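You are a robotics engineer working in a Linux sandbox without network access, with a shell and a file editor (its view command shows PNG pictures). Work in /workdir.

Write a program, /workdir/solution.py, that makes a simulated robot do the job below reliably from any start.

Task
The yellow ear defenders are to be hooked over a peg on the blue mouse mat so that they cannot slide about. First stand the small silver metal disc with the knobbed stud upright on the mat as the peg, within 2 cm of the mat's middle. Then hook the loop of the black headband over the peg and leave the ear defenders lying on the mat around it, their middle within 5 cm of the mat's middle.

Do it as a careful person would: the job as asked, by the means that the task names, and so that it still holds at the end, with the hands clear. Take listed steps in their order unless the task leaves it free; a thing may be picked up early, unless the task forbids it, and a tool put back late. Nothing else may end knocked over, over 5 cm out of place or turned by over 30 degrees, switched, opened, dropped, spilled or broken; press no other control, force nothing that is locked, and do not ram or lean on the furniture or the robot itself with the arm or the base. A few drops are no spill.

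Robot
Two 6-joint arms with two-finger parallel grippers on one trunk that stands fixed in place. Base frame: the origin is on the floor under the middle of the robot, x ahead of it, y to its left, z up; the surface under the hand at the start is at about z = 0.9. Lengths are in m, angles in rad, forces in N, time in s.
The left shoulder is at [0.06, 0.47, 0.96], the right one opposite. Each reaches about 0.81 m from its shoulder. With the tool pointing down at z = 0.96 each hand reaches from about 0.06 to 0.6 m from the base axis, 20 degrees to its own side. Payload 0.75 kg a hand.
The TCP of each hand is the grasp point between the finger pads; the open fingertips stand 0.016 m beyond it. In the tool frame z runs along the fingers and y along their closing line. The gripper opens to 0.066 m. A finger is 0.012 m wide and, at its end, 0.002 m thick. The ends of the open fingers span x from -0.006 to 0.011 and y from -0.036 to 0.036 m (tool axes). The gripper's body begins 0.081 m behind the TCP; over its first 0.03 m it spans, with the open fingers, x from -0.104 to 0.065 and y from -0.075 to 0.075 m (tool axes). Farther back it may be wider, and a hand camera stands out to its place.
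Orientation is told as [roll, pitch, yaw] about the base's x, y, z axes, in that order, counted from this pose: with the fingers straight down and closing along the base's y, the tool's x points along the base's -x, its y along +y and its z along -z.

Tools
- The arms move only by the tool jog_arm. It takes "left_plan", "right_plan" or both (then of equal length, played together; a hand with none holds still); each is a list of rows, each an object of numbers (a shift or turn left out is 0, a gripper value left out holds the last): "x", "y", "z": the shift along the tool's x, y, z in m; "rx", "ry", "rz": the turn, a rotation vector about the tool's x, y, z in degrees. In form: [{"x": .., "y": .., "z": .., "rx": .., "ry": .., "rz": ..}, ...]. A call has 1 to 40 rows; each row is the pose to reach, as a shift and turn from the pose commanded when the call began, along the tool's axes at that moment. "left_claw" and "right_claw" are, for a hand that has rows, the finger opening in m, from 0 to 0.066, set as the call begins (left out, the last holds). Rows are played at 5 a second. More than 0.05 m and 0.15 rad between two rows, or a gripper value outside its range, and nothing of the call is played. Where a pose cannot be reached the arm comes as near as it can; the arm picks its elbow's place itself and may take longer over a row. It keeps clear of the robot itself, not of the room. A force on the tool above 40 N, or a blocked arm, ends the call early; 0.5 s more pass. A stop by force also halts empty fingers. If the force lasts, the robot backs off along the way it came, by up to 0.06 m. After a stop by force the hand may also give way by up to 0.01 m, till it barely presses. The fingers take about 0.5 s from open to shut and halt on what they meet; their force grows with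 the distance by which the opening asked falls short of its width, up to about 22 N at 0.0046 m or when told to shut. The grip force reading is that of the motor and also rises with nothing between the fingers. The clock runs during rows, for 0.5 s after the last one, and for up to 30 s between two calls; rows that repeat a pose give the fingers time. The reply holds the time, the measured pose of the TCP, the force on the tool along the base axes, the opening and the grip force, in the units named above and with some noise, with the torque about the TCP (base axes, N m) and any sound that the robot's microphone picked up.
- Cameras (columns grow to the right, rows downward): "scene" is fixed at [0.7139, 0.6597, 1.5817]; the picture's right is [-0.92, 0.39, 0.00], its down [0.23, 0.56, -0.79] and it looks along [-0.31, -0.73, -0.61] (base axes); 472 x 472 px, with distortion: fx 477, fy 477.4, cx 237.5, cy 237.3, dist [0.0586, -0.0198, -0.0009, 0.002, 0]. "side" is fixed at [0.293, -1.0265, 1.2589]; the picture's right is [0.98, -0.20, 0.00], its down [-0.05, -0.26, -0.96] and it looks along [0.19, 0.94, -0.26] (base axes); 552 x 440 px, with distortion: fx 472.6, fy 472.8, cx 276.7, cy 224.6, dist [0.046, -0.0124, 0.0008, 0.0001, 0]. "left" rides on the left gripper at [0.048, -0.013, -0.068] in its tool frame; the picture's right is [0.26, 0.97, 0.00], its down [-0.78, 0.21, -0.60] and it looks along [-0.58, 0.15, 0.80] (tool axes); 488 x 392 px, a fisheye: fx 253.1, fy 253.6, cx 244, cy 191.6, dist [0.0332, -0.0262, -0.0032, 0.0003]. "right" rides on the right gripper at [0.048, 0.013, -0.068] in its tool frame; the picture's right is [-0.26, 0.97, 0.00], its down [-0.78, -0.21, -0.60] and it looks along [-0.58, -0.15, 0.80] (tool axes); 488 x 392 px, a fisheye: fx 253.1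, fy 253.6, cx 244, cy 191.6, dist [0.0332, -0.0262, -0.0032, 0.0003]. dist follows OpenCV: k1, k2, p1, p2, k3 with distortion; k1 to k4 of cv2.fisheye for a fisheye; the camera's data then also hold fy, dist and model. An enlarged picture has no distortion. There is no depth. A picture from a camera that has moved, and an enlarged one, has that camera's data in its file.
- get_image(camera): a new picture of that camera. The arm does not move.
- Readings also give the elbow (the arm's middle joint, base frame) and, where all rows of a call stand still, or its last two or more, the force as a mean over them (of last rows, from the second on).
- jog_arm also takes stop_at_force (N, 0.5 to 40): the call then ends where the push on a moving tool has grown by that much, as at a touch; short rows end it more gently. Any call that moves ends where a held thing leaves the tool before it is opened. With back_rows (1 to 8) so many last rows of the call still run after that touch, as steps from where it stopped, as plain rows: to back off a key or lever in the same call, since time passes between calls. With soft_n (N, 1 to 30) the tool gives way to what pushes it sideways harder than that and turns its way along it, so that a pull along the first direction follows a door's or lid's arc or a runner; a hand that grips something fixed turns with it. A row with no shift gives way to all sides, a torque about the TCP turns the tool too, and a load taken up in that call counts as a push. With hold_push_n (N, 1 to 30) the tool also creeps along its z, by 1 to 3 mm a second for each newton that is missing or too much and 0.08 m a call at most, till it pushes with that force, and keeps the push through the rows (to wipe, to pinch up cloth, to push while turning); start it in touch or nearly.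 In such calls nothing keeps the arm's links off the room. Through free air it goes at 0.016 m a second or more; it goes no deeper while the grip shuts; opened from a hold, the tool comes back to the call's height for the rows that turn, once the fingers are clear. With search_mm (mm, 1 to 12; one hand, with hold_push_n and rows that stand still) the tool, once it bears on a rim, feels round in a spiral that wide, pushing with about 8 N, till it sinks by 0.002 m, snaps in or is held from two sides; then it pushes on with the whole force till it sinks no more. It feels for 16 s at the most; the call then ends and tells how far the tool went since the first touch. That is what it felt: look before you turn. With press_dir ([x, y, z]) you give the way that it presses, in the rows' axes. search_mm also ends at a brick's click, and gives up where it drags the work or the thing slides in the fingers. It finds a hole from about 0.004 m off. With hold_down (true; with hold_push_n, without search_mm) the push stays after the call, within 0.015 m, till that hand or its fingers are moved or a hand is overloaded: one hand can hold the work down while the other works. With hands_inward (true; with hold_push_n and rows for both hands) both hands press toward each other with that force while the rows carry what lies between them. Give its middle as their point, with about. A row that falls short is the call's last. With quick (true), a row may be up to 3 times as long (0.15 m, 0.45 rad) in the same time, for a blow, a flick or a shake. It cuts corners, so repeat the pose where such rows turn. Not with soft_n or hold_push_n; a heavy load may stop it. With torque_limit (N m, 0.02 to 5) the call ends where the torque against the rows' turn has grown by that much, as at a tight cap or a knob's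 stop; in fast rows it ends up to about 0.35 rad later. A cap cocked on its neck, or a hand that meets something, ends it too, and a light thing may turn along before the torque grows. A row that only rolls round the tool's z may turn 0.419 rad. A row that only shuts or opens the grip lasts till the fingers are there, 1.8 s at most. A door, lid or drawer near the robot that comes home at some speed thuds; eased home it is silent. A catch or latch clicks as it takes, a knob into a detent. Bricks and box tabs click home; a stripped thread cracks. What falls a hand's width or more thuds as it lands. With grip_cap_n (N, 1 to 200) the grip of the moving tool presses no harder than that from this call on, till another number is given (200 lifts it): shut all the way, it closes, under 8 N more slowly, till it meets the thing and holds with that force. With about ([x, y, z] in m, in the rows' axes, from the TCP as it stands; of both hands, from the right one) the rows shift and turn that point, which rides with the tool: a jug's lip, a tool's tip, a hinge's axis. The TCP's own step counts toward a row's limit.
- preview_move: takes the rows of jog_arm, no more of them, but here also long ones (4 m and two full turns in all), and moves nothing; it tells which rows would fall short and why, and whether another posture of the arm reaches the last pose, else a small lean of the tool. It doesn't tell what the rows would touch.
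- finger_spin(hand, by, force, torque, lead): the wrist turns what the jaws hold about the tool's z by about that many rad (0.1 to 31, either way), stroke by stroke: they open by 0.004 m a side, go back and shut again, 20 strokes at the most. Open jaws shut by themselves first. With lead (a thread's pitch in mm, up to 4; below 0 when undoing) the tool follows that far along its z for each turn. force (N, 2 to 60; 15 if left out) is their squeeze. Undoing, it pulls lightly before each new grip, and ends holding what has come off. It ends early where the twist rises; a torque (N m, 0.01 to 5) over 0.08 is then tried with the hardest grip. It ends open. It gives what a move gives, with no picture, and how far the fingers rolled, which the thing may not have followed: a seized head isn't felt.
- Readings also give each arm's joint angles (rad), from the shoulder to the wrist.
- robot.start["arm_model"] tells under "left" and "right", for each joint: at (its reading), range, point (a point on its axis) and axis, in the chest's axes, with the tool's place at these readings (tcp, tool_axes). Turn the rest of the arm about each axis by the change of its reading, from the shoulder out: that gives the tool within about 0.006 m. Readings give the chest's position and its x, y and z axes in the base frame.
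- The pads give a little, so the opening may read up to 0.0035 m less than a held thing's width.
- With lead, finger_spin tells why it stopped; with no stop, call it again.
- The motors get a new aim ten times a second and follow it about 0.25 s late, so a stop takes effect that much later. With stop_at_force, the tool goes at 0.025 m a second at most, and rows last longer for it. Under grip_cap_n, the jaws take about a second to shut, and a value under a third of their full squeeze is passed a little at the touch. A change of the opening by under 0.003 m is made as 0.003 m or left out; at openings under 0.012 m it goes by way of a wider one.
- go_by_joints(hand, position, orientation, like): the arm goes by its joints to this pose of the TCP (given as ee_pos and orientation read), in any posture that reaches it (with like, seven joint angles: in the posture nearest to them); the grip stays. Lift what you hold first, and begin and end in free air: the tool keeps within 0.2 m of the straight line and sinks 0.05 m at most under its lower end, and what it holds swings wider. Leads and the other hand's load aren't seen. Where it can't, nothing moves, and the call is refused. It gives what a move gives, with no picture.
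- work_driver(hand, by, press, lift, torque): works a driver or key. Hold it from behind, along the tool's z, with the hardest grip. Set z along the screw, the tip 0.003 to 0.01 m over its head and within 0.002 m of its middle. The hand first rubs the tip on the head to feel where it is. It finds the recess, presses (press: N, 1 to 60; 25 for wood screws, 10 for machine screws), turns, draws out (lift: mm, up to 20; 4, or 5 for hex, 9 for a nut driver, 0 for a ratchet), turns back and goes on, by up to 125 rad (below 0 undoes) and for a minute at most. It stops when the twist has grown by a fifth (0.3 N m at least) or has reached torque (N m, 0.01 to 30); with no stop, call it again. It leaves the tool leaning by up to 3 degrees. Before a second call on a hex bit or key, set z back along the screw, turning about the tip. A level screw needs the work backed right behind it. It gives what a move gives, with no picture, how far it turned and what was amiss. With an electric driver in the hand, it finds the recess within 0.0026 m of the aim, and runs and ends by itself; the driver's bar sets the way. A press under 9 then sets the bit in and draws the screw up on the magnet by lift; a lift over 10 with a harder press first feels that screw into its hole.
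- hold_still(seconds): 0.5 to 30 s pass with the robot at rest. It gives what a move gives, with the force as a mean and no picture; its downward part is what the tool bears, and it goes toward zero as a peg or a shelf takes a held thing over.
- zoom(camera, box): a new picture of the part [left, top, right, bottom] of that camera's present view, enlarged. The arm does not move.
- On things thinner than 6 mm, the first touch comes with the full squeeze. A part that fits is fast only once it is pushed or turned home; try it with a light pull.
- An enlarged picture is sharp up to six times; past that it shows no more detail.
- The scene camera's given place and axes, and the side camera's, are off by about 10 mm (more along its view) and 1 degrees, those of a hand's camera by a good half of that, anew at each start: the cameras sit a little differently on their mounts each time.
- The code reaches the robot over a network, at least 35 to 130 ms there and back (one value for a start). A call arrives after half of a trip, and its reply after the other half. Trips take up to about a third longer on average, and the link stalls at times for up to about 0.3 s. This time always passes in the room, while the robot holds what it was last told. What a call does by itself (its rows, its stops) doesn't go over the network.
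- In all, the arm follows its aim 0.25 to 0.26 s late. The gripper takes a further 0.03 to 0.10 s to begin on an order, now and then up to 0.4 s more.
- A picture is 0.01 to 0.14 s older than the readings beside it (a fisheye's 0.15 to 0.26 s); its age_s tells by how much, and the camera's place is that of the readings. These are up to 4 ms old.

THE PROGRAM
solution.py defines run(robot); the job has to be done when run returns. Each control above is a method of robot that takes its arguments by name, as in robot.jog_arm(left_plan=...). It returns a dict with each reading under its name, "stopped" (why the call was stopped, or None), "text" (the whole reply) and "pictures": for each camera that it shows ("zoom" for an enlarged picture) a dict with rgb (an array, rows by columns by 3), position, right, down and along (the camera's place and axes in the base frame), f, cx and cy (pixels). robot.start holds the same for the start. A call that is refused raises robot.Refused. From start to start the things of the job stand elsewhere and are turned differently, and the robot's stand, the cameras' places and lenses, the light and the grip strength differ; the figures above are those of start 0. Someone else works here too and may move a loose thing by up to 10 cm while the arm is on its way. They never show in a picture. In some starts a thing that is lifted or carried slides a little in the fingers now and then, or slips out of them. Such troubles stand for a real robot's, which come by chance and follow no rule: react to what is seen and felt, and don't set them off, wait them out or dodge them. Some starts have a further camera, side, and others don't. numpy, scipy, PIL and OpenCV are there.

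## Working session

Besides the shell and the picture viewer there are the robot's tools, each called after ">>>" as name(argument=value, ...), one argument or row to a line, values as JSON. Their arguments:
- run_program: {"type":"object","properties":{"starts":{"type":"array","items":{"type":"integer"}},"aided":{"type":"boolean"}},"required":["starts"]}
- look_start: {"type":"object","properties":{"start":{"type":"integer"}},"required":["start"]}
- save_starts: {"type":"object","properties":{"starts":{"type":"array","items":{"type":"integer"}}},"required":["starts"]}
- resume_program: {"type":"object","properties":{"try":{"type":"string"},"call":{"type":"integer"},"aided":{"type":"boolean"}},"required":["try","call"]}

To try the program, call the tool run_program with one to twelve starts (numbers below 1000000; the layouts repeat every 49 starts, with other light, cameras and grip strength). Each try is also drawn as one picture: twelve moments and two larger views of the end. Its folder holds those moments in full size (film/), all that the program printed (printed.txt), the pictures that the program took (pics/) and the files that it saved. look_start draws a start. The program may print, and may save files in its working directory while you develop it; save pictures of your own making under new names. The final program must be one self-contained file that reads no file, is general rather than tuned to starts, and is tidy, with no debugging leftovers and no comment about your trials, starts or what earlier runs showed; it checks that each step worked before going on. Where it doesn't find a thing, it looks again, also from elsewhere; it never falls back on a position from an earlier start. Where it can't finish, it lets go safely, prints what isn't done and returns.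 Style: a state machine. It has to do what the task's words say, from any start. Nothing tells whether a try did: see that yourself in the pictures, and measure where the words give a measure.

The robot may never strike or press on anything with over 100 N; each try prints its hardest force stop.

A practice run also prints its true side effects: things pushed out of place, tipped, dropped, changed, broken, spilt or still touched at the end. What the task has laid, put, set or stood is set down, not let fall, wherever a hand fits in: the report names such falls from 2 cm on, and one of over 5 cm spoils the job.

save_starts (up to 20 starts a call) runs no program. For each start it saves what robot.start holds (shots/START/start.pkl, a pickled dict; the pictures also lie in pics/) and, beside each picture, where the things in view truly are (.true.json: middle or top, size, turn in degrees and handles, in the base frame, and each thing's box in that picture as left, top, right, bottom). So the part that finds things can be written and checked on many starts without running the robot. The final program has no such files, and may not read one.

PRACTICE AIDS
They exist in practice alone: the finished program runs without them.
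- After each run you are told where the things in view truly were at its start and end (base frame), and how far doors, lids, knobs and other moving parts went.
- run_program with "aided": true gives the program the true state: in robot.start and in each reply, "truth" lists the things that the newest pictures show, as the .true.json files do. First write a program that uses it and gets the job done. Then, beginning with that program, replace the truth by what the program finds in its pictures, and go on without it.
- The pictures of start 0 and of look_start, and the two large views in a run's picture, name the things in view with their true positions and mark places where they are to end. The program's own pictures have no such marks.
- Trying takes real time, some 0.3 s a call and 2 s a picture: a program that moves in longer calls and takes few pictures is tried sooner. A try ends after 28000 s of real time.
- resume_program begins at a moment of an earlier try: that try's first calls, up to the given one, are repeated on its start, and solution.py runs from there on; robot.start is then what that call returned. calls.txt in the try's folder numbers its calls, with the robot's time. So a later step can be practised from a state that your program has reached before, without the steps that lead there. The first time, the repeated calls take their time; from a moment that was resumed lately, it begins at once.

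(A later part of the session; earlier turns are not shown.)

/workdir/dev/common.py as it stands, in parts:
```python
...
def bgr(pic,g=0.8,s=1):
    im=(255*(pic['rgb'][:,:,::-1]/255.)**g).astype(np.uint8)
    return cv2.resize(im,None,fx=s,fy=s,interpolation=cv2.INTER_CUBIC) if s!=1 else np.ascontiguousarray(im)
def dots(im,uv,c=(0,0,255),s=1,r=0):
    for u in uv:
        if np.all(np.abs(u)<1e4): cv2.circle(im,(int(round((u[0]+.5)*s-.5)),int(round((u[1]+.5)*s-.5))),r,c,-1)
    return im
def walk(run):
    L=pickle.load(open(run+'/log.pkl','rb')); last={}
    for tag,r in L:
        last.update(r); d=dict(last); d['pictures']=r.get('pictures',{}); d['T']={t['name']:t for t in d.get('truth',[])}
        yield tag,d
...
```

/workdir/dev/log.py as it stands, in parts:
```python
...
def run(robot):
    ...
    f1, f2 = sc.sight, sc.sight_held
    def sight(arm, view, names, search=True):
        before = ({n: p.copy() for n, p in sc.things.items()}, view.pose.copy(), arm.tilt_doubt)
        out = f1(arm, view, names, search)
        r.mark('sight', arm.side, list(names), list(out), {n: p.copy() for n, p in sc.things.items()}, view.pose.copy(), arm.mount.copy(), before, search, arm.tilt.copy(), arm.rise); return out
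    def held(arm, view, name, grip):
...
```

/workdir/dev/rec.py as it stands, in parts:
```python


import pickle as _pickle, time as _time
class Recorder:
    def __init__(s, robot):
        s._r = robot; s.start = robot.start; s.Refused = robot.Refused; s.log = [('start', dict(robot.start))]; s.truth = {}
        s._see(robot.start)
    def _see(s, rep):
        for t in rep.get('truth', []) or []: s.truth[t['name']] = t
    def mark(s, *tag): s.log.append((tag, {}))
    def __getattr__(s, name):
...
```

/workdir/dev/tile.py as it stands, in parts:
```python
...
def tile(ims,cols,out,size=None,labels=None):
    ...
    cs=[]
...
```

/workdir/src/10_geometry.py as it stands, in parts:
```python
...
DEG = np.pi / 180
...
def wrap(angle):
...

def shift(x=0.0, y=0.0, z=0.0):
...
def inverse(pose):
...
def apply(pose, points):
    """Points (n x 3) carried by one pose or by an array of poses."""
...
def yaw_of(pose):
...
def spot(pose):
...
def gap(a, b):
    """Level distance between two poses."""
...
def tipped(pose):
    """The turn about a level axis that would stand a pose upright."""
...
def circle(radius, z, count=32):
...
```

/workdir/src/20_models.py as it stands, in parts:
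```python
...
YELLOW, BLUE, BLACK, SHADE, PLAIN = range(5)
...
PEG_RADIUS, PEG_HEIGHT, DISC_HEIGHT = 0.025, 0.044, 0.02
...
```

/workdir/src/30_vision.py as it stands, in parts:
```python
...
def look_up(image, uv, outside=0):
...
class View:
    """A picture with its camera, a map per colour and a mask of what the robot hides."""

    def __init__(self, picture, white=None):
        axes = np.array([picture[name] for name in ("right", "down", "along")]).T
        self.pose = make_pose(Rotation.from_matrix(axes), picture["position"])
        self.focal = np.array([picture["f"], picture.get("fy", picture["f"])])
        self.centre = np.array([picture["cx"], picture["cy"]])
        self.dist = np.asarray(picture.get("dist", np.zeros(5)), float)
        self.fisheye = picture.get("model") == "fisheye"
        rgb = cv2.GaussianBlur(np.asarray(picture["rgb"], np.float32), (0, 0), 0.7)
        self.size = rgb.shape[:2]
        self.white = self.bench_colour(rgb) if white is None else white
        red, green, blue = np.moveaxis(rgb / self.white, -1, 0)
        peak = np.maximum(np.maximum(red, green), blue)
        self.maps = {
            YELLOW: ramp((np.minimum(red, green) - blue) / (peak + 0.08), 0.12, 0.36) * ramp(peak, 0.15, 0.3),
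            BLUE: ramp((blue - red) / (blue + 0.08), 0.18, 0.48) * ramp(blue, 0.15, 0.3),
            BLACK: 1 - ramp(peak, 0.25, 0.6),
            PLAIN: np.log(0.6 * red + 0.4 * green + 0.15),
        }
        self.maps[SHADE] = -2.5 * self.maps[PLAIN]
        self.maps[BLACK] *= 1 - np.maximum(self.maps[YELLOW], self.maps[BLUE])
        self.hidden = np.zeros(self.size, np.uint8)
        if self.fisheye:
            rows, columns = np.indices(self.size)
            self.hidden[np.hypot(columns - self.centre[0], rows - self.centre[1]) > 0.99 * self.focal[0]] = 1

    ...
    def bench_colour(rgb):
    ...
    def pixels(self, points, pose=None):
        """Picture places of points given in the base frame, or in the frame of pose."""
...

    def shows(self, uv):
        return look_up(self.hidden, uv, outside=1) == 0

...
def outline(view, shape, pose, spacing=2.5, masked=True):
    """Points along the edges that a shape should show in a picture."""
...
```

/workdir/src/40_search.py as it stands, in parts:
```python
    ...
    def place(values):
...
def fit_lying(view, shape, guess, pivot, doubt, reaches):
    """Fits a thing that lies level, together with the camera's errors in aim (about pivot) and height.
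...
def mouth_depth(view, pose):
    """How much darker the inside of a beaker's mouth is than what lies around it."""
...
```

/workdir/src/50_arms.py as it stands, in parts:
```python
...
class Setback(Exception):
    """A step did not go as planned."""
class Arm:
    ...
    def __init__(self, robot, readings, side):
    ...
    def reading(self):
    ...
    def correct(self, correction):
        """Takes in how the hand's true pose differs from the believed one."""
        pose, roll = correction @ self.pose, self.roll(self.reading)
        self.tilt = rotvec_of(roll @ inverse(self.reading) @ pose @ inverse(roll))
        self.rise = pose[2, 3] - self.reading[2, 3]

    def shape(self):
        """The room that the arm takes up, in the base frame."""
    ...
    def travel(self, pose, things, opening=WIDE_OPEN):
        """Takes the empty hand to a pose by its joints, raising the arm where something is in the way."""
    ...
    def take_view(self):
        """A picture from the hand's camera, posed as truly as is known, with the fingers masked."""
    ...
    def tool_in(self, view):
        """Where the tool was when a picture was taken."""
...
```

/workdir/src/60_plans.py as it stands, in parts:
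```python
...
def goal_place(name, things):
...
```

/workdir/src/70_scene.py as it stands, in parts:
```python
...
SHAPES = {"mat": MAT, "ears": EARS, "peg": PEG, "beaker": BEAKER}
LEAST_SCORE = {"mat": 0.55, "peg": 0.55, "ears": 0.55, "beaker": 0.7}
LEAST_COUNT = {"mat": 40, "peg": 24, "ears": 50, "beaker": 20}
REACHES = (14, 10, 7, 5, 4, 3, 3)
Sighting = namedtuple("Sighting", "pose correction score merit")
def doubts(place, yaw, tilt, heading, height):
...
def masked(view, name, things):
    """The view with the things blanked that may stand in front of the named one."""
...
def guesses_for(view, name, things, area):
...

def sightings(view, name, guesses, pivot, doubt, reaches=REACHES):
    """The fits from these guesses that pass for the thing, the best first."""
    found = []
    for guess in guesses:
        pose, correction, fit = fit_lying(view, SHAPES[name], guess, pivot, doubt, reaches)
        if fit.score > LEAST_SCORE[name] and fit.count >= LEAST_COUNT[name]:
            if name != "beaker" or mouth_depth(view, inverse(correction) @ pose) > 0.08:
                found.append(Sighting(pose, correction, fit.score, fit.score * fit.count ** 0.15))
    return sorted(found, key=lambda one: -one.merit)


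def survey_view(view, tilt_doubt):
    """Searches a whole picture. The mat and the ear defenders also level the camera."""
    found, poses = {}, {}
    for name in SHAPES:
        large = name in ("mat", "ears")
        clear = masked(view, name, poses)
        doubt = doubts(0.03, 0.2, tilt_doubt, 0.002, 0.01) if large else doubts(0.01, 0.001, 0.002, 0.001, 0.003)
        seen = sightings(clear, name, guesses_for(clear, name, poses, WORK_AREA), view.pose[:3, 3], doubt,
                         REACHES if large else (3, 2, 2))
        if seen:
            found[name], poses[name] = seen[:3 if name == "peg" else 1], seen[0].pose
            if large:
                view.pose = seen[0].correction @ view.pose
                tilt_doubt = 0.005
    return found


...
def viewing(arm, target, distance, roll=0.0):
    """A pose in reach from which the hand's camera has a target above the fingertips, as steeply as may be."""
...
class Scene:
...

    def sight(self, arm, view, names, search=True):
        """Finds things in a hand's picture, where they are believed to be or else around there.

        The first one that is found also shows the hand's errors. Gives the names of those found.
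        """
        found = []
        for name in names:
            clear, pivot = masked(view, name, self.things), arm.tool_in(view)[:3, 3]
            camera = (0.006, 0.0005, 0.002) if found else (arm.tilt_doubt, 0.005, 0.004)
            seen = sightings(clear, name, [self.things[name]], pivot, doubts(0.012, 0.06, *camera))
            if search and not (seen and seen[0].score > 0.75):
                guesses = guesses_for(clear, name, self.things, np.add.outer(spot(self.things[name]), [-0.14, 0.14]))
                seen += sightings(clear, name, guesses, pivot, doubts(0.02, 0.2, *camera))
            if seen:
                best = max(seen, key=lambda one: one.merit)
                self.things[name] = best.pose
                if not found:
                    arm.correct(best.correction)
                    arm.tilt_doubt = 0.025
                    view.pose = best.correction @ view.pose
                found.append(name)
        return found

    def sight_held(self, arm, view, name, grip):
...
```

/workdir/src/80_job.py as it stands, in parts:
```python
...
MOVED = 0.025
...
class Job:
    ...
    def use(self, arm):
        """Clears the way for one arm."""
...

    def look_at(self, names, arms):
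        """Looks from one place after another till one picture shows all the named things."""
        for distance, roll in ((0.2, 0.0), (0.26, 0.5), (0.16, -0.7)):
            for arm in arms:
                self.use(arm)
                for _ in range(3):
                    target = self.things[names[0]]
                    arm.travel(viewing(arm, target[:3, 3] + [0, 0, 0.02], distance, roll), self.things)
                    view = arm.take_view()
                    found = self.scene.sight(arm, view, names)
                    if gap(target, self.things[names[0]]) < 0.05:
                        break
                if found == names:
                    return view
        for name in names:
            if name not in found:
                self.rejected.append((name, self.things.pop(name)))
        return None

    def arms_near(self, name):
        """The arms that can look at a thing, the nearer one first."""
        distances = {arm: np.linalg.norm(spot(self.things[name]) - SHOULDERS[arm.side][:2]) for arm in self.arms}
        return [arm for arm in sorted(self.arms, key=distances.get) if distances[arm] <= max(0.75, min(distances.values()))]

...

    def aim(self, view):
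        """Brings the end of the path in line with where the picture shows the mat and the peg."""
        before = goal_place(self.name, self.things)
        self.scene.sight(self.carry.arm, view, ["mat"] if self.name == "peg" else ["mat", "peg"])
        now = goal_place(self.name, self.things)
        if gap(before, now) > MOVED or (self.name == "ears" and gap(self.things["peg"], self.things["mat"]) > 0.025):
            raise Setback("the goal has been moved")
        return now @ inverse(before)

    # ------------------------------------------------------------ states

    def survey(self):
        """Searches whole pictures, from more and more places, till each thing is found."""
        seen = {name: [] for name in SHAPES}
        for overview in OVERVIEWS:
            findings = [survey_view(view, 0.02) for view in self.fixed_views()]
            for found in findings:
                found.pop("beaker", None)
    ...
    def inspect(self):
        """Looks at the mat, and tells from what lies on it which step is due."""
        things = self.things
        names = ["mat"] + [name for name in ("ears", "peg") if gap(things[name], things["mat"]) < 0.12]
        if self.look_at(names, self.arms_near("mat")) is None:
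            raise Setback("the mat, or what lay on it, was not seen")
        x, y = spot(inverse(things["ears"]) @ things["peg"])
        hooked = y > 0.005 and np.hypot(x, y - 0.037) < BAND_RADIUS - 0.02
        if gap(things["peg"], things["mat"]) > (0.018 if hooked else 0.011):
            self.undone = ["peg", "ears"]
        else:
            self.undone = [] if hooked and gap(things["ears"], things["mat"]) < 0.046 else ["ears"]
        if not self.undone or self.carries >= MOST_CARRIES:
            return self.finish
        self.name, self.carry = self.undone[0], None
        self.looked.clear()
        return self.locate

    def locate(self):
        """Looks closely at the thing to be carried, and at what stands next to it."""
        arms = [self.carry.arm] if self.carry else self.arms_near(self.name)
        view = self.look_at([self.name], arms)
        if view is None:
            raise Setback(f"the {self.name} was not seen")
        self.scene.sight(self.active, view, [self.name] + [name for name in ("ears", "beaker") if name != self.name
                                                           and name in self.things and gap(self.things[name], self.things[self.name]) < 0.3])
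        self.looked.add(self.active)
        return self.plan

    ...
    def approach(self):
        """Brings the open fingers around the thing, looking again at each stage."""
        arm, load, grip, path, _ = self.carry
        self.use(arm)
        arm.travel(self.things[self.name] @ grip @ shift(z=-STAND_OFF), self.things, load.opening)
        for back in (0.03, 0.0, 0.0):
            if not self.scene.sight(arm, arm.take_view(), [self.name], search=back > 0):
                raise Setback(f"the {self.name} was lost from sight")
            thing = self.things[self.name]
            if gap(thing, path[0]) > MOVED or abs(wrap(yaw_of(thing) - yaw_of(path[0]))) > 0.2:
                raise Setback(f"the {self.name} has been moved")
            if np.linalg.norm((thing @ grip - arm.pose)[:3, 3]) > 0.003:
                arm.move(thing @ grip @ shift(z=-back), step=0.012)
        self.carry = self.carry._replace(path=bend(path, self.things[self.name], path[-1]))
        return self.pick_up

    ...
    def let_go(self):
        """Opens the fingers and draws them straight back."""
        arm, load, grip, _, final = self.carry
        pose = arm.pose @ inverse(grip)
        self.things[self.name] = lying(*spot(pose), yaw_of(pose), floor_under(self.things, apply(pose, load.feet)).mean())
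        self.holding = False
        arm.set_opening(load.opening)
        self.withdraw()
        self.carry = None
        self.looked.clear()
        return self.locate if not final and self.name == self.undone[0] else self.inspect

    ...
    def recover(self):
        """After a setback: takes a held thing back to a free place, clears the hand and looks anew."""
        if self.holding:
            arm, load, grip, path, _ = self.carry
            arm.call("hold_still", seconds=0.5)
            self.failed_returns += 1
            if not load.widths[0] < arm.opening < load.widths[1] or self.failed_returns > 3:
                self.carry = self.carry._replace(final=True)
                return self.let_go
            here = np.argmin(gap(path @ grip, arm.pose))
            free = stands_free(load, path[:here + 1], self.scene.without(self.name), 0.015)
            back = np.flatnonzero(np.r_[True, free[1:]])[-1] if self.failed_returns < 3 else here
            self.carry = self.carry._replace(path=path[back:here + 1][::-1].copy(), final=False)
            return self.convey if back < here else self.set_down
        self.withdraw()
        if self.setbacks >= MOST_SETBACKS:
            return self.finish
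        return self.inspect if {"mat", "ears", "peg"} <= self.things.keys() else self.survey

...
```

>>> run_program(
  starts=[0,1,3],
  aided=true,
)

```text
start 0: the program ran to its end; ended at 144 s after 73 calls; force stops 0; side effects: none; picture: runs/010_start0/film.png
truly, at the start (base frame, m): pull-off dolly middle [0.305, -0.026, 0.922], turned -17.0 degrees; mouse mat middle [0.58, -0.269, 0.902], turned -134.0 degrees; ear defenders middle [0.596, 0.154, 0.941], turned 127.0 degrees; analyser bench front third drawer middle [0.419, -0.19, 0.768], slid to 0.0 (shut 0.0, open 0.38); computer mouse middle [0.55, -0.5, 0.919], turned -90.0 degrees
truly, at the end (base frame, m): pull-off dolly middle [0.58, -0.267, 0.926], turned -31.0 degrees; mouse mat middle [0.58, -0.269, 0.902], turned -134.0 degrees; ear defenders middle [0.603, -0.245, 0.945], turned 113.0 degrees; computer mouse middle [0.55, -0.5, 0.919], turned -90.0 degrees; gravel cup middle [0.581, 0.37, 0.955], turned 0.0 degrees; ink pad middle [0.41, 0.7, 0.908], turned -90.0 degrees
truly, parts that move: analyser bench front third drawer slides from 0 (shut) to 380 (open) mm: 0 at the start, 0 to 0 on the way, 0 at the end; analyser bench front second drawer slides from 0 (shut) to 380 (open) mm: 0 at the start, 0 to 0 on the way, 0 at the end; particle analyser catch drawer slides from 0 (shut) to 220 (open) mm: 0 at the start, 0 to 0 on the way, 0 at the end
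done: the ear defenders lie on the mat, hooked over the peg

start 1: the program ran to its end; ended at 182 s after 103 calls; force stops 0; side effects: none; picture: runs/010_start1/film.png
truly, at the start (base frame, m): pull-off dolly middle [0.328, -0.172, 0.922], turned 81.0 degrees; mouse mat middle [0.554, -0.231, 0.902], turned 9.0 degrees; ear defenders middle [0.404, 0.044, 0.941], turned 179.0 degrees; gravel cup middle [0.448, 0.32, 0.955], turned 0.0 degrees; ink pad middle [0.46, 0.65, 0.908], turned -90.0 degrees; analyser bench front second drawer middle [0.469, 0.44, 0.768], slid to 0.0 (shut 0.0, open 0.38); computer mouse middle [0.6, -0.55, 0.919], turned -90.0 degrees; analyser bench front third drawer middle [0.469, -0.24, 0.768], slid to 0.0 (shut 0.0, open 0.38); rubber stamp middle [0.42, 0.8, 0.939], turned -90.0 degrees
truly, at the end (base frame, m): pull-off dolly middle [0.556, -0.231, 0.926], turned 84.0 degrees; mouse mat middle [0.554, -0.231, 0.902], turned 9.0 degrees; ear defenders middle [0.587, -0.217, 0.945], turned 116.0 degrees; gravel cup middle [0.448, 0.32, 0.955], turned 0.0 degrees; ink pad middle [0.46, 0.65, 0.908], turned -90.0 degrees; computer mouse middle [0.6, -0.55, 0.919], turned -90.0 degrees; analyser bench front second drawer middle [0.469, 0.44, 0.768], slid to 0.0 (shut 0.0, open 0.38)
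truly, parts that move: analyser bench front second drawer slides from 0 (shut) to 380 (open) mm: 0 at the start, 0 to 0 on the way, 0 at the end; analyser bench front third drawer slides from 0 (shut) to 380 (open) mm: 0 at the start, 0 to 0 on the way, 0 at the end
convey: the goal has been moved
convey: the goal has been moved
done: the ear defenders lie on the mat, hooked over the peg

start 3: the program ran to its end; ended at 112 s after 55 calls; force stops 0; side effects: none; picture: runs/010_start3/film.png
truly, at the start (base frame, m): pull-off dolly middle [0.261, 0.202, 0.922], turned -140.0 degrees; mouse mat middle [0.378, -0.056, 0.902], turned -11.0 degrees; ear defenders middle [0.476, 0.328, 0.941], turned 93.0 degrees; gravel cup middle [0.45, 0.553, 0.955], turned 0.0 degrees; analyser bench front third drawer middle [0.419, -0.14, 0.768], slid to 0.0 (shut 0.0, open 0.38); analyser bench front second drawer middle [0.419, 0.54, 0.768], slid to 0.0 (shut 0.0, open 0.38)
truly, at the end (base frame, m): pull-off dolly middle [0.374, -0.054, 0.926], turned -141.0 degrees; mouse mat middle [0.378, -0.056, 0.902], turned -11.0 degrees; ear defenders middle [0.403, -0.063, 0.945], turned 76.0 degrees; gravel cup middle [0.45, 0.553, 0.955], turned 0.0 degrees; computer mouse middle [0.55, -0.45, 0.919], turned -90.0 degrees
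truly, parts that move: analyser bench front third drawer slides from 0 (shut) to 380 (open) mm: 0 at the start, 0 to 0 on the way, 0 at the end; analyser bench front second drawer slides from 0 (shut) to 380 (open) mm: 0 at the start, 0 to 0 on the way, 0 at the end
done: the ear defenders lie on the mat, hooked over the peg
```

View /workdir/runs/010_start0/film.png

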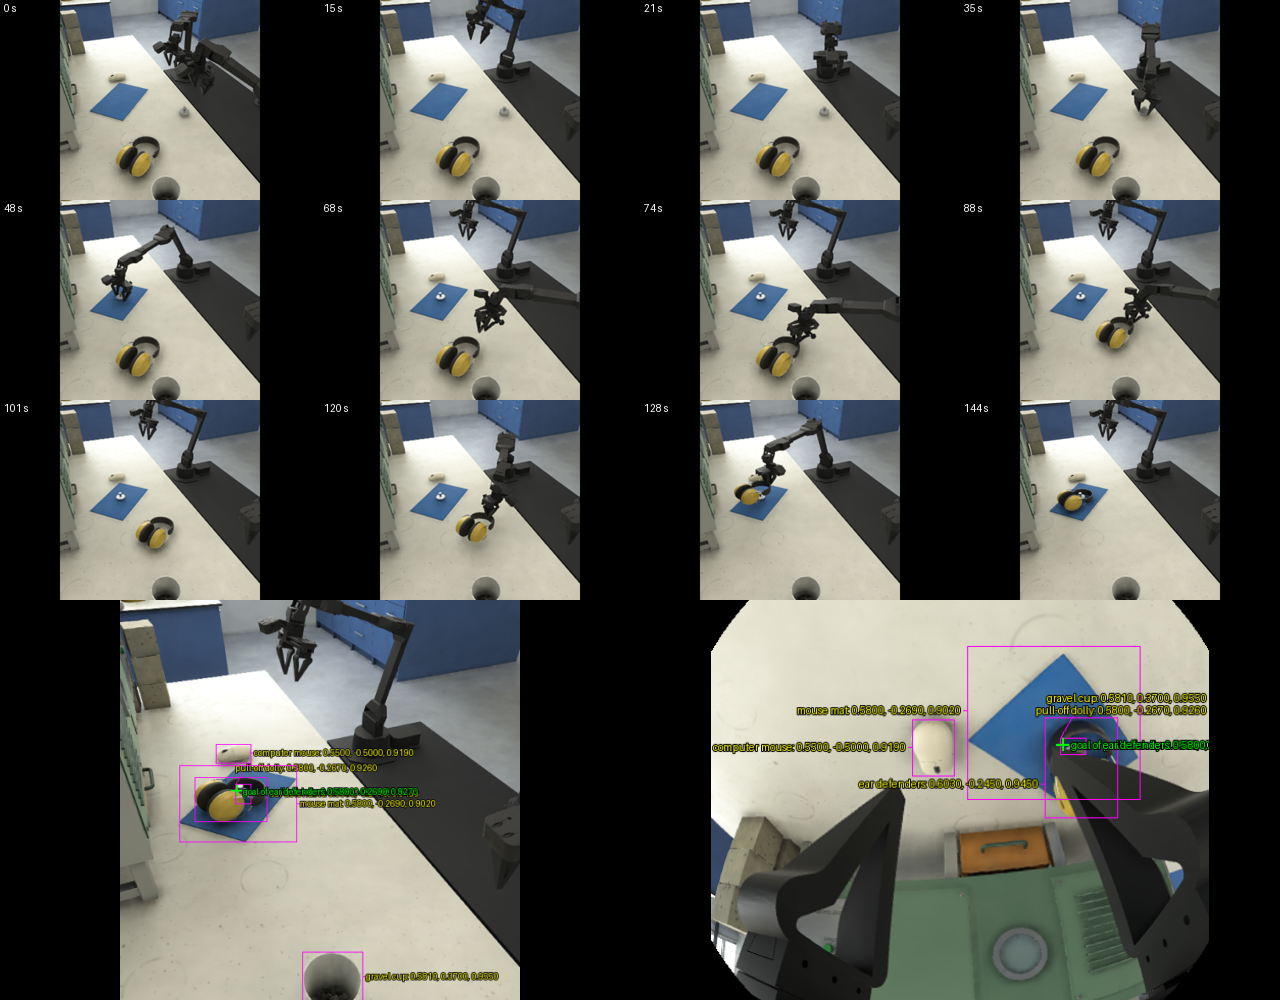

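```bash
cd /workdir; cat > dev/an.py <<'E'
import os; os.chdir('/workdir')
from common import *
NM={'mat':'mouse mat','ears':'ear defenders','peg':'pull-off dolly','beaker':'gravel cup'}
def err(n,p,T):
    if NM[n] not in T: return n+'?'
    t=T[NM[n]]; d=(spot(p)-t['centre'][:2])*1000; dy=wrap(yaw_of(p)-t['yaw']*DEG)/DEG
    if n=='mat': dy=(dy+90)%180-90
    return '%s(%.0f,%.0f%s)'%(n,*d,'' if n in('peg','beaker') else ',%.0fd'%dy)
def story(run,verbose=True):
    T={}; k=0; pics=[]
    for tag,r in walk(run):
        T.update(r['T'])
        if tag[0]=='call':
            k+=1
            if r['pictures']: pics.append((k,list(r['pictures'].values())[0]))
            if tag[1]=='jog_arm' and r.get('stopped'): print('   call',k,'STOP',r['stopped'])
        if tag[0]=='refused': print('   REFUSED',tag[3])
        if not verbose: continue
        if tag[0]=='state':
            extra=''
            if tag[1]=='inspect' : extra=' '.join(err(n,p,T) for n,p in tag[3].items())
            if tag[1]=='approach':
                g=tag[4][1]; extra='%s phi %.0f lean %.0f tw %.0f final %s'%(tag[4][0],np.degrees(np.arctan2(g[0,3],g[1,3]-0.037)),np.degrees(np.arcsin(abs(g[2,0]))),np.degrees(np.arcsin(abs(g[2,1]))),tag[4][3])
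            if tag[1] in('convey','set_down'): extra='sag %.0f'%(tag[5]*1000)
            if tag[1]=='let_go': extra='true low %s'%T[NM[tag[2]]]['foot_top_z'][0] if T else ''
            print('c%d t%.0f cpu%.0f'%(k,r['time'],tag[6]),tag[1].upper(),tag[2],extra)
        if tag[0]=='sight': print('     c%d'%k,tag[1][0],' '.join(err(n,tag[4][n],T) if n in tag[3] else n+' NOT SEEN' for n in tag[2]),'tilt',np.round(tag[9]/DEG,1),'rise %.0f'%(tag[10]*1000))
        if tag[0]=='held':
            t=T.get(NM[tag[2]]); p=tag[4]; sh=np.vstack([q.points for q in SHAPES[tag[2]]])
            print('     c%d held'%k,tag[3],err(tag[2],p,T),'tilt %.0f/%s'%(np.linalg.norm(tipped(p))/DEG,t and t['tilt']),'low %.0f/%.0f'%((apply(p,sh)[:,2].min()-.9)*1000,(t['foot_top_z'][0]-.9)*1000 if t else 0),'w',r[tag[1]+'_grip_width'])
    return pics
def overlay(run,calls,out='pics/t.png',cols=3):
    ims=[];lab=[];k=0;pic=None;cur=None
    for tag,r in walk(run):
        if tag[0]=='call':
            k+=1
            if r['pictures']:
                pic=list(r['pictures'].values())[0]
                if k in calls: cur=bgr(pic); ims.append(cur); lab.append(k)
        if k in calls and tag[0] in('sight','held'):
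            v=View(pic); v.pose=tag[5]
            th={n:tag[4][n] for n in tag[2]} if tag[0]=='sight' else {tag[2]:tag[4]}
            for n,p in th.items():
                e=outline(v,SHAPES[n],p,4); ok=n in tag[3] if tag[0]=='sight' else tag[3]
                dots(cur,v.pixels(e.points,p),(0,255,0) if ok else (0,0,255),r=1)
    tile(ims,cols,out,labels=lab)
if __name__=='__main__':
    if len(sys.argv)>2: overlay(sys.argv[1],list(map(int,sys.argv[2:])))
    else: story(sys.argv[1])
E
python3 dev/an.py runs/010_start1
```

```text
c0 t0 cpu0 SURVEY None 
c4 t9 cpu7 INSPECT None mat(-2,17,5d) ears(2,-17,-0d) peg(0,-18) beaker(11,1)
     c7 r mat(5,4,5d) tilt [-2.9 -2.5  0.6] rise 7
c7 t15 cpu7 LOCATE peg 
     c9 r peg(3,1) tilt [-2.9 -2.8  0.6] rise 7
     c9 r peg(3,2) ears NOT SEEN tilt [-2.9 -3.1  0.6] rise 7
c9 t18 cpu9 PLAN peg 
c9 t18 cpu11 APPROACH peg right phi 179 lean 15 tw 0 final True
     c11 r peg(7,-2) tilt [-3.1 -3.3  0.6] rise 7
     c14 r peg(7,-3) tilt [-3.  -3.7  0.6] rise 6
     c16 r peg(6,-4) tilt [-2.5 -3.9  0.5] rise 6
c16 t30 cpu13 PICK_UP peg 
     c19 held True peg(6,-5) tilt 1/0 low 19/19 w 0.0491
c19 t33 cpu13 CONVEY peg sag 0
     c21 held True peg(4,-0) tilt 1/2 low 30/29 w 0.0491
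     c21 r mat(5,-1,5d) tilt [-2.9 -2.2  0.8] rise 7
c21 t39 cpu13 SET_DOWN peg sag 0
c26 t45 cpu13 LET_GO peg true low 0.904
c28 t48 cpu13 INSPECT peg mat(5,-1,5d) ears(2,-17,-0d) peg(2,-1) beaker(11,1)
     c30 r mat(4,3,5d) peg(2,5) tilt [-2.7 -2.8  0.7] rise 7
c30 t50 cpu14 LOCATE ears 
     c33 l ears(6,5,1d) tilt [-1.2 -2.6  0.2] rise 7
     c33 l ears(6,5,1d) beaker NOT SEEN tilt [-1.4 -2.5  0.2] rise 7
c33 t57 cpu14 PLAN ears 
c33 t57 cpu17 LOCATE ears 
     c36 r ears(3,5,5d) tilt [-3.4 -3.2  1. ] rise 8
     c36 r ears(3,5,5d) beaker NOT SEEN tilt [-3.5 -3.2  1.1] rise 8
c36 t68 cpu18 PLAN ears 
c36 t68 cpu20 APPROACH ears right phi -3 lean 0 tw 22 final True
     c38 r ears(-5,-2,5d) tilt [-3.6 -1.8  1.5] rise 7
     c40 r ears(-4,-2,5d) tilt [-3.2 -2.7  1.1] rise 7
     c42 r ears(-4,-2,5d) tilt [-2.6 -2.   1.2] rise 7
c42 t78 cpu20 PICK_UP ears 
     c46 held True ears(-3,-0,5d) tilt 2/2 low 31/30 w 0.011
c46 t82 cpu21 CONVEY ears sag 0
     c48 held True ears(-3,-2,4d) tilt 6/5 low 42/38 w 0.011
     c48 r mat(7,3,5d) peg(-50,68) tilt [-2.7 -2.   1.3] rise 7
c48 t86 cpu21 RECOVER ears 
c49 t88 cpu21 CONVEY ears sag 0
     c51 held True ears(-4,-7,4d) tilt 10/9 low 40/32 w 0.011
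c51 t90 cpu22 SET_DOWN ears sag 0
c56 t97 cpu22 LET_GO ears true low 0.901
c58 t100 cpu22 LOCATE ears 
     c60 r ears(4,4,5d) tilt [-3.  -2.8  1.3] rise 8
     c60 r ears(5,5,4d) tilt [-3.  -3.1  1.3] rise 7
c60 t104 cpu22 PLAN ears 
c60 t104 cpu25 APPROACH ears right phi 1 lean 11 tw 22 final True
     c62 r ears(-7,3,4d) tilt [-2.2 -1.5  1.9] rise 7
     c64 r ears(-7,4,4d) tilt [-2.3 -1.   2.1] rise 7
     c66 r ears(-6,3,4d) tilt [-2.3 -1.3  2. ] rise 6
c66 t116 cpu25 PICK_UP ears 
     c69 held True ears(-6,-5,4d) tilt 11/11 low 30/20 w 0.0114
c69 t120 cpu26 CONVEY ears sag 0
     c71 held True ears(3,5,4d) tilt 8/8 low 45/37 w 0.0106
     c71 r mat(6,0,4d) peg(12,1) tilt [-2.2 -1.5  2. ] rise 6
c71 t125 cpu26 RECOVER ears 
c72 t127 cpu26 CONVEY ears sag 0
     c74 held True ears(-3,2,4d) tilt 7/7 low 39/33 w 0.0104
c74 t130 cpu27 SET_DOWN ears sag 0
c77 t135 cpu27 LET_GO ears true low 0.902
c79 t138 cpu27 LOCATE ears 
     c81 r ears(2,12,3d) tilt [-5.6 -3.3  2.9] rise 8
     c81 r ears(1,15,3d) tilt [-6.7 -3.7  3.2] rise 7
c81 t143 cpu27 PLAN ears 
c81 t143 cpu30 APPROACH ears right phi 3 lean 0 tw 22 final True
     c83 r ears(4,12,5d) tilt [-6.1 -5.4  3.3] rise 5
     c86 r ears(3,6,5d) tilt [-6.1 -5.8  3.4] rise 2
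     c88 r ears(3,4,5d) tilt [-6.  -5.7  3.4] rise 2
c88 t153 cpu30 PICK_UP ears 
     c91 held True ears(-4,-2,3d) tilt 11/13 low 33/14 w 0.0112
c91 t157 cpu30 CONVEY ears sag 0
     c93 held True ears(-4,-1,3d) tilt 11/13 low 37/18 w 0.0112
     c93 r mat(14,8,4d) peg(5,7) tilt [-4.1 -5.9  3.2] rise 1
     c95 held True ears(-6,-1,3d) tilt 12/15 low 35/15 w 0.0112
     c95 r mat(11,8,5d) peg(4,4) tilt [-3.9 -6.1  3.2] rise 1
c95 t165 cpu32 SET_DOWN ears sag 0
c98 t170 cpu32 LET_GO ears true low 0.901
c100 t174 cpu32 INSPECT ears mat(11,8,5d) ears(-0,6,4d) peg(4,4) beaker(11,1)
     c102 r mat(9,10,2d) ears(7,9,1d) peg(7,8) tilt [-3.8 -4.2  3.1] rise 5
c102 t178 cpu33 FINISH ears 
```

```bash
cd /workdir; python3 dev/an.py runs/010_start1 9 33 48 71 81 93 95 102 21
```

```text
(no output)
```

View /workdir/pics/t.png

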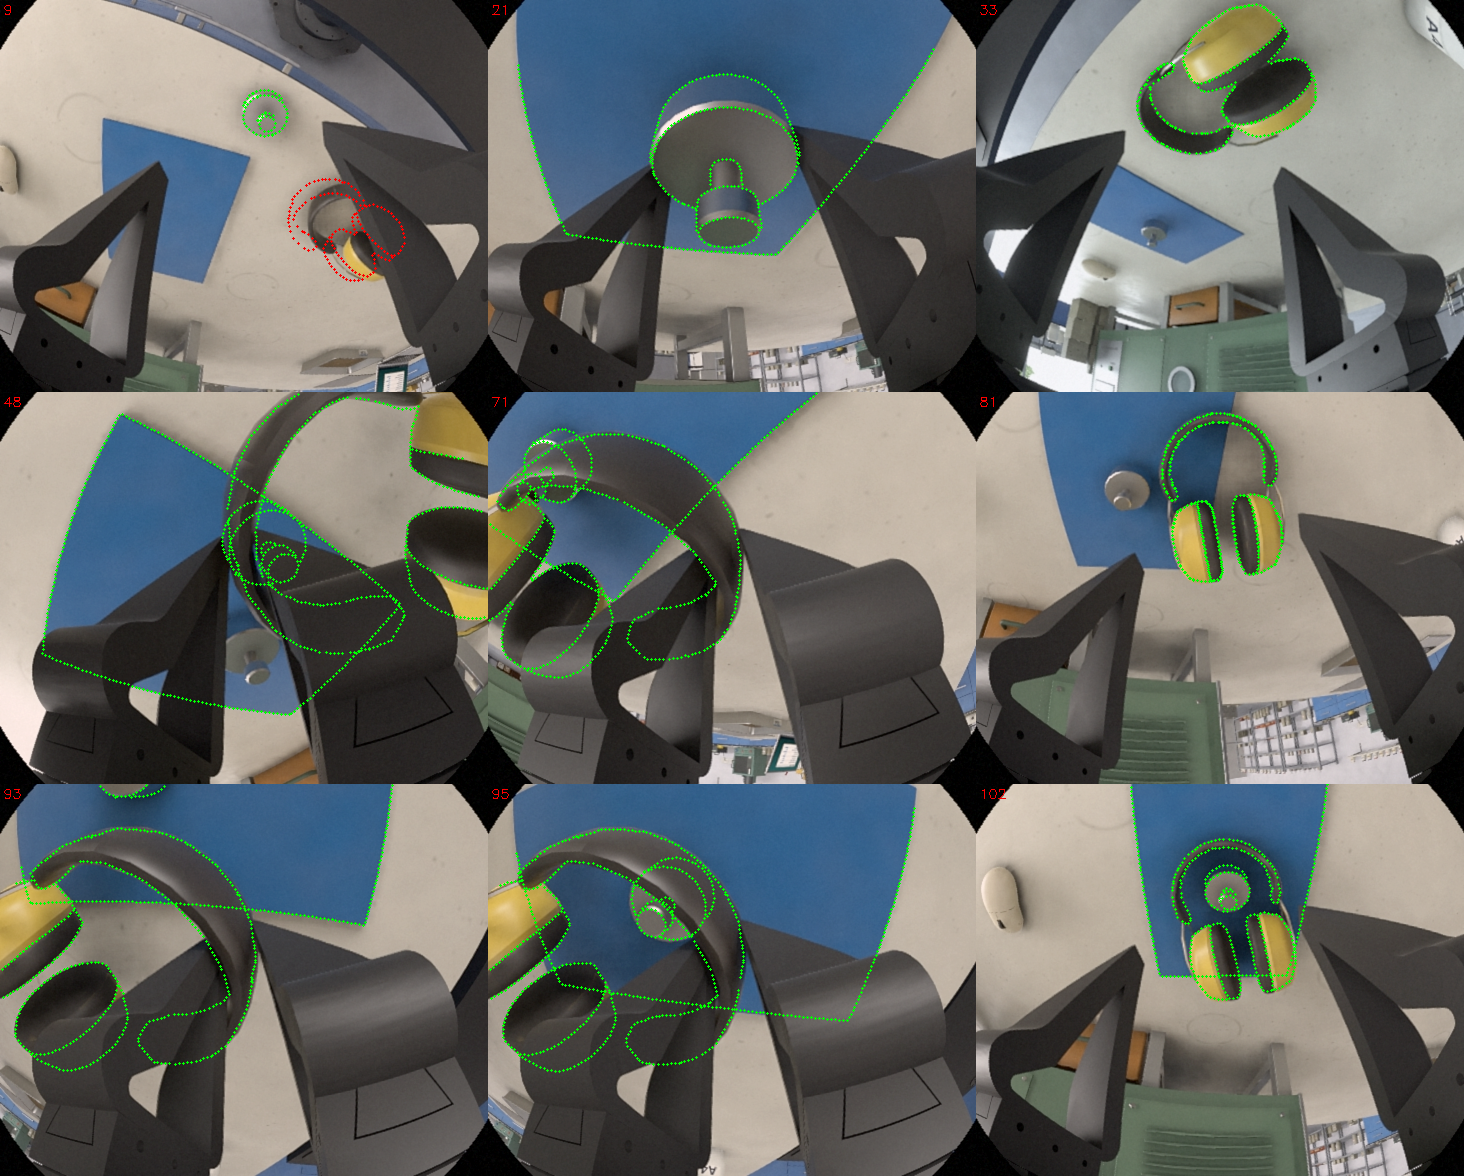

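```bash
cd /workdir; python3 - <<'E'
p='src/70_scene.py'; s=open(p).read()
s=s.replace('''REACHES = (''','''LEAST_SHOWN = {"mat": 0.15, "peg": 0.5, "ears": 0.25, "beaker": 0.5}
REACHES = (''')
a=s.index('def sightings('); b=s.index('def survey_view(')
s=s[:a]+'''def sightings(view, name, guesses, pivot, doubt, reaches=REACHES):
    """The fits from these guesses that pass for the thing, the best first."""
    found = []
    for guess in guesses:
        pose, correction, fit = fit_lying(view, SHAPES[name], guess, pivot, doubt, reaches)
        if fit.score < LEAST_SCORE[name] or fit.count < LEAST_COUNT[name]:
            continue
        pictured = inverse(correction) @ pose
        shown = fit.count / len(outline(view, SHAPES[name], pictured, masked=False).points)
        if shown > LEAST_SHOWN[name] and (name != "beaker" or mouth_depth(view, pictured) > 0.08):
            found.append(Sighting(pose, correction, fit.score, fit.score * fit.count ** 0.15))
    return sorted(found, key=lambda one: -one.merit)


def bare_mat_at(view, peg):
    """Whether the mat's blue shows where the peg's face should."""
    uv = view.pixels(np.vstack([circle(radius, DISC_HEIGHT) for radius in (0.012, 0.018)]), peg)
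    shown = view.shows(uv)
    return shown.mean() > 0.4 and np.median(look_up(view.maps[BLUE], uv[shown])) > 0.6


'''+s[b:]
s=s.replace('''    def sight(self, arm, view, names, search=True):
        """Finds things in a hand's picture, where they are believed to be or else around there.

        The first one that is found also shows the hand's errors. Gives the names of those found.
        """
        found = []
        for name in names:
            clear, pivot = masked(view, name, self.things), arm.tool_in(view)[:3, 3]
            camera = (0.006, 0.0005, 0.002) if found else (arm.tilt_doubt, 0.005, 0.004)
            seen = sightings(clear, name, [self.things[name]], pivot, doubts(0.012, 0.06, *camera))
            if search and not (seen and seen[0].score > 0.75):
                guesses = guesses_for(clear, name, self.things, np.add.outer(spot(self.things[name]), [-0.14, 0.14]))
                seen += sightings(clear, name, guesses, pivot, doubts(0.02, 0.2, *camera))
            if seen:
                best = max(seen, key=lambda one: one.merit)
                self.things[name] = best.pose
                if not found:
                    arm.correct(best.correction)
                    arm.tilt_doubt = 0.025
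                    view.pose = best.correction @ view.pose
                found.append(name)
        return found
''','''    def sight(self, arm, view, name, search=True):
        """Finds a thing in a hand's picture, where it is believed to be or else around there.

        The first thing that is found in a picture also shows the hand's errors.
        """
        clear, pivot = masked(view, name, self.things), arm.tool_in(view)[:3, 3]
        camera = (0.006, 0.0005, 0.002) if view.levelled else (arm.tilt_doubt, 0.005, 0.004)
        seen = sightings(clear, name, [self.things[name]], pivot, doubts(0.012, 0.06, *camera))
        if search and not (seen and seen[0].score > 0.75):
            guesses = guesses_for(clear, name, self.things, np.add.outer(spot(self.things[name]), [-0.14, 0.14]))
            seen += sightings(clear, name, guesses, pivot, doubts(0.02, 0.2, *camera))
        if seen:
            best = max(seen, key=lambda one: one.merit)
            self.things[name] = best.pose
            if not view.levelled:
                arm.correct(best.correction)
                view.level(best.correction)
        return bool(seen)
''')
s=s.replace('''        doubt = doubts(0.03, 0.2, tilt_doubt, 0.002, 0.01) if large else doubts(0.01, 0.001, 0.002, 0.001, 0.003)
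''','''        doubt = (doubts(0.03, 0.2, 0.005 if view.levelled else tilt_doubt, 0.002, 0.01) if large
                 else doubts(0.01, 0.001, 0.002, 0.001, 0.003))
''')
s=s.replace('''                view.pose = seen[0].correction @ view.pose
                tilt_doubt = 0.005
''','''                view.level(seen[0].correction)
''')
open(p,'w').write(s)

p='src/30_vision.py'; s=open(p).read()
s=s.replace('''        self.hidden = np.zeros(self.size, np.uint8)
''','''        self.levelled = False
        self.hidden = np.zeros(self.size, np.uint8)
''')
s=s.replace('''    def shows(self, uv):''','''    def level(self, correction):
        self.pose, self.levelled = correction @ self.pose, True

    def shows(self, uv):''')
s=s.replace("def __init__(self, picture, white=None):","def __init__(self, picture):")
s=s.replace('''        self.white = self.bench_colour(rgb) if white is None else white
        red, green, blue = np.moveaxis(rgb / self.white, -1, 0)''','''        red, green, blue = np.moveaxis(rgb / self.bench_colour(rgb), -1, 0)''')
open(p,'w').write(s)

p='src/50_arms.py'; s=open(p).read()
s=s.replace('''        self.rise = pose[2, 3] - self.reading[2, 3]
''','''        self.rise = pose[2, 3] - self.reading[2, 3]
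        self.tilt_doubt = 0.025
''')
open(p,'w').write(s)

p='src/80_job.py'; s=open(p).read()
a=s.index('    def look_at('); b=s.index('    def arms_near(')
s=s[:a]+'''    def look_at(self, names, arms):
        """Looks from one place after another till one picture shows all the named things. Gives that picture."""
        for distance, roll in ((0.2, 0.0), (0.26, 0.5), (0.16, -0.7)):
            for arm in arms:
                self.use(arm)
                for _ in range(3):
                    target = self.things[names[0]]
                    arm.travel(viewing(arm, target[:3, 3] + [0, 0, 0.02], distance, roll), self.things)
                    view = arm.take_view()
                    missing = [name for name in names if not self.scene.sight(arm, view, name)]
                    if gap(target, self.things[names[0]]) < 0.05:
                        break
                if not missing:
                    return view
        self.rejected += [(name, self.things.pop(name)) for name in missing]
        raise Setback(f"not seen where expected: {', '.join(missing)}")

'''+s[b:]
a=s.index('    def aim('); b=s.index('    # ------------------------------------------------------------ states')
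s=s[:a]+'''    def aim(self, view):
        """Gives the shift by which the picture shows the goal to be off its believed place."""
        arm, things = self.carry.arm, self.things
        before, mat = goal_place(self.name, things), things["mat"]
        self.scene.sight(arm, view, "mat")
        if self.name == "ears":
            things["peg"] = shift(*spot(things["mat"]) - spot(mat)) @ things["peg"]
            if not self.scene.sight(arm, view, "peg", search=False) and bare_mat_at(masked(view, "peg", things), things["peg"]):
                raise Setback("the peg is gone from the middle of the mat")
        if gap(before, goal_place(self.name, things)) > MOVED:
            raise Setback("the mat has been moved")
        return goal_place(self.name, things) @ inverse(before)

'''+s[b:]
s=s.replace('''        if self.look_at(names, self.arms_near("mat")) is None:
            raise Setback("the mat, or what lay on it, was not seen")
''','''        self.look_at(names, self.arms_near("mat"))
''')
a=s.index('        if view is None:'); b=s.index('        self.looked.add(self.active)')
s=s[:a]+'''        for name in ("ears", "beaker"):
            if name != self.name and name in self.things and gap(self.things[name], self.things[self.name]) < 0.3:
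                self.scene.sight(self.active, view, name)
'''+s[b:]
s=s.replace("arm.take_view(), [self.name], search=back > 0)","arm.take_view(), self.name, search=back > 0)")
s=s.replace("return self.locate if not final and self.name == self.undone[0] else self.inspect","return self.inspect if final or self.failed_returns or self.name != self.undone[0] else self.locate")
s=s.replace('''                self.carry = self.carry._replace(final=True)
''','')
open(p,'w').write(s)

p='dev/log.py'; s=open(p).read()
s=s.replace("def sight(arm, view, names, search=True):","def sight(arm, view, name, search=True):").replace("out = f1(arm, view, names, search)","out = f1(arm, view, name, search)").replace("list(names), list(out)","[name], [name] if out else []")
s=s.replace("view.pose.copy(), arm.tilt_doubt)","view.pose.copy(), arm.tilt_doubt, view.levelled)")
open(p,'w').write(s)
E
dev/build.sh dev/rec.py dev/log.py
```

```text
1425 solution.py
```

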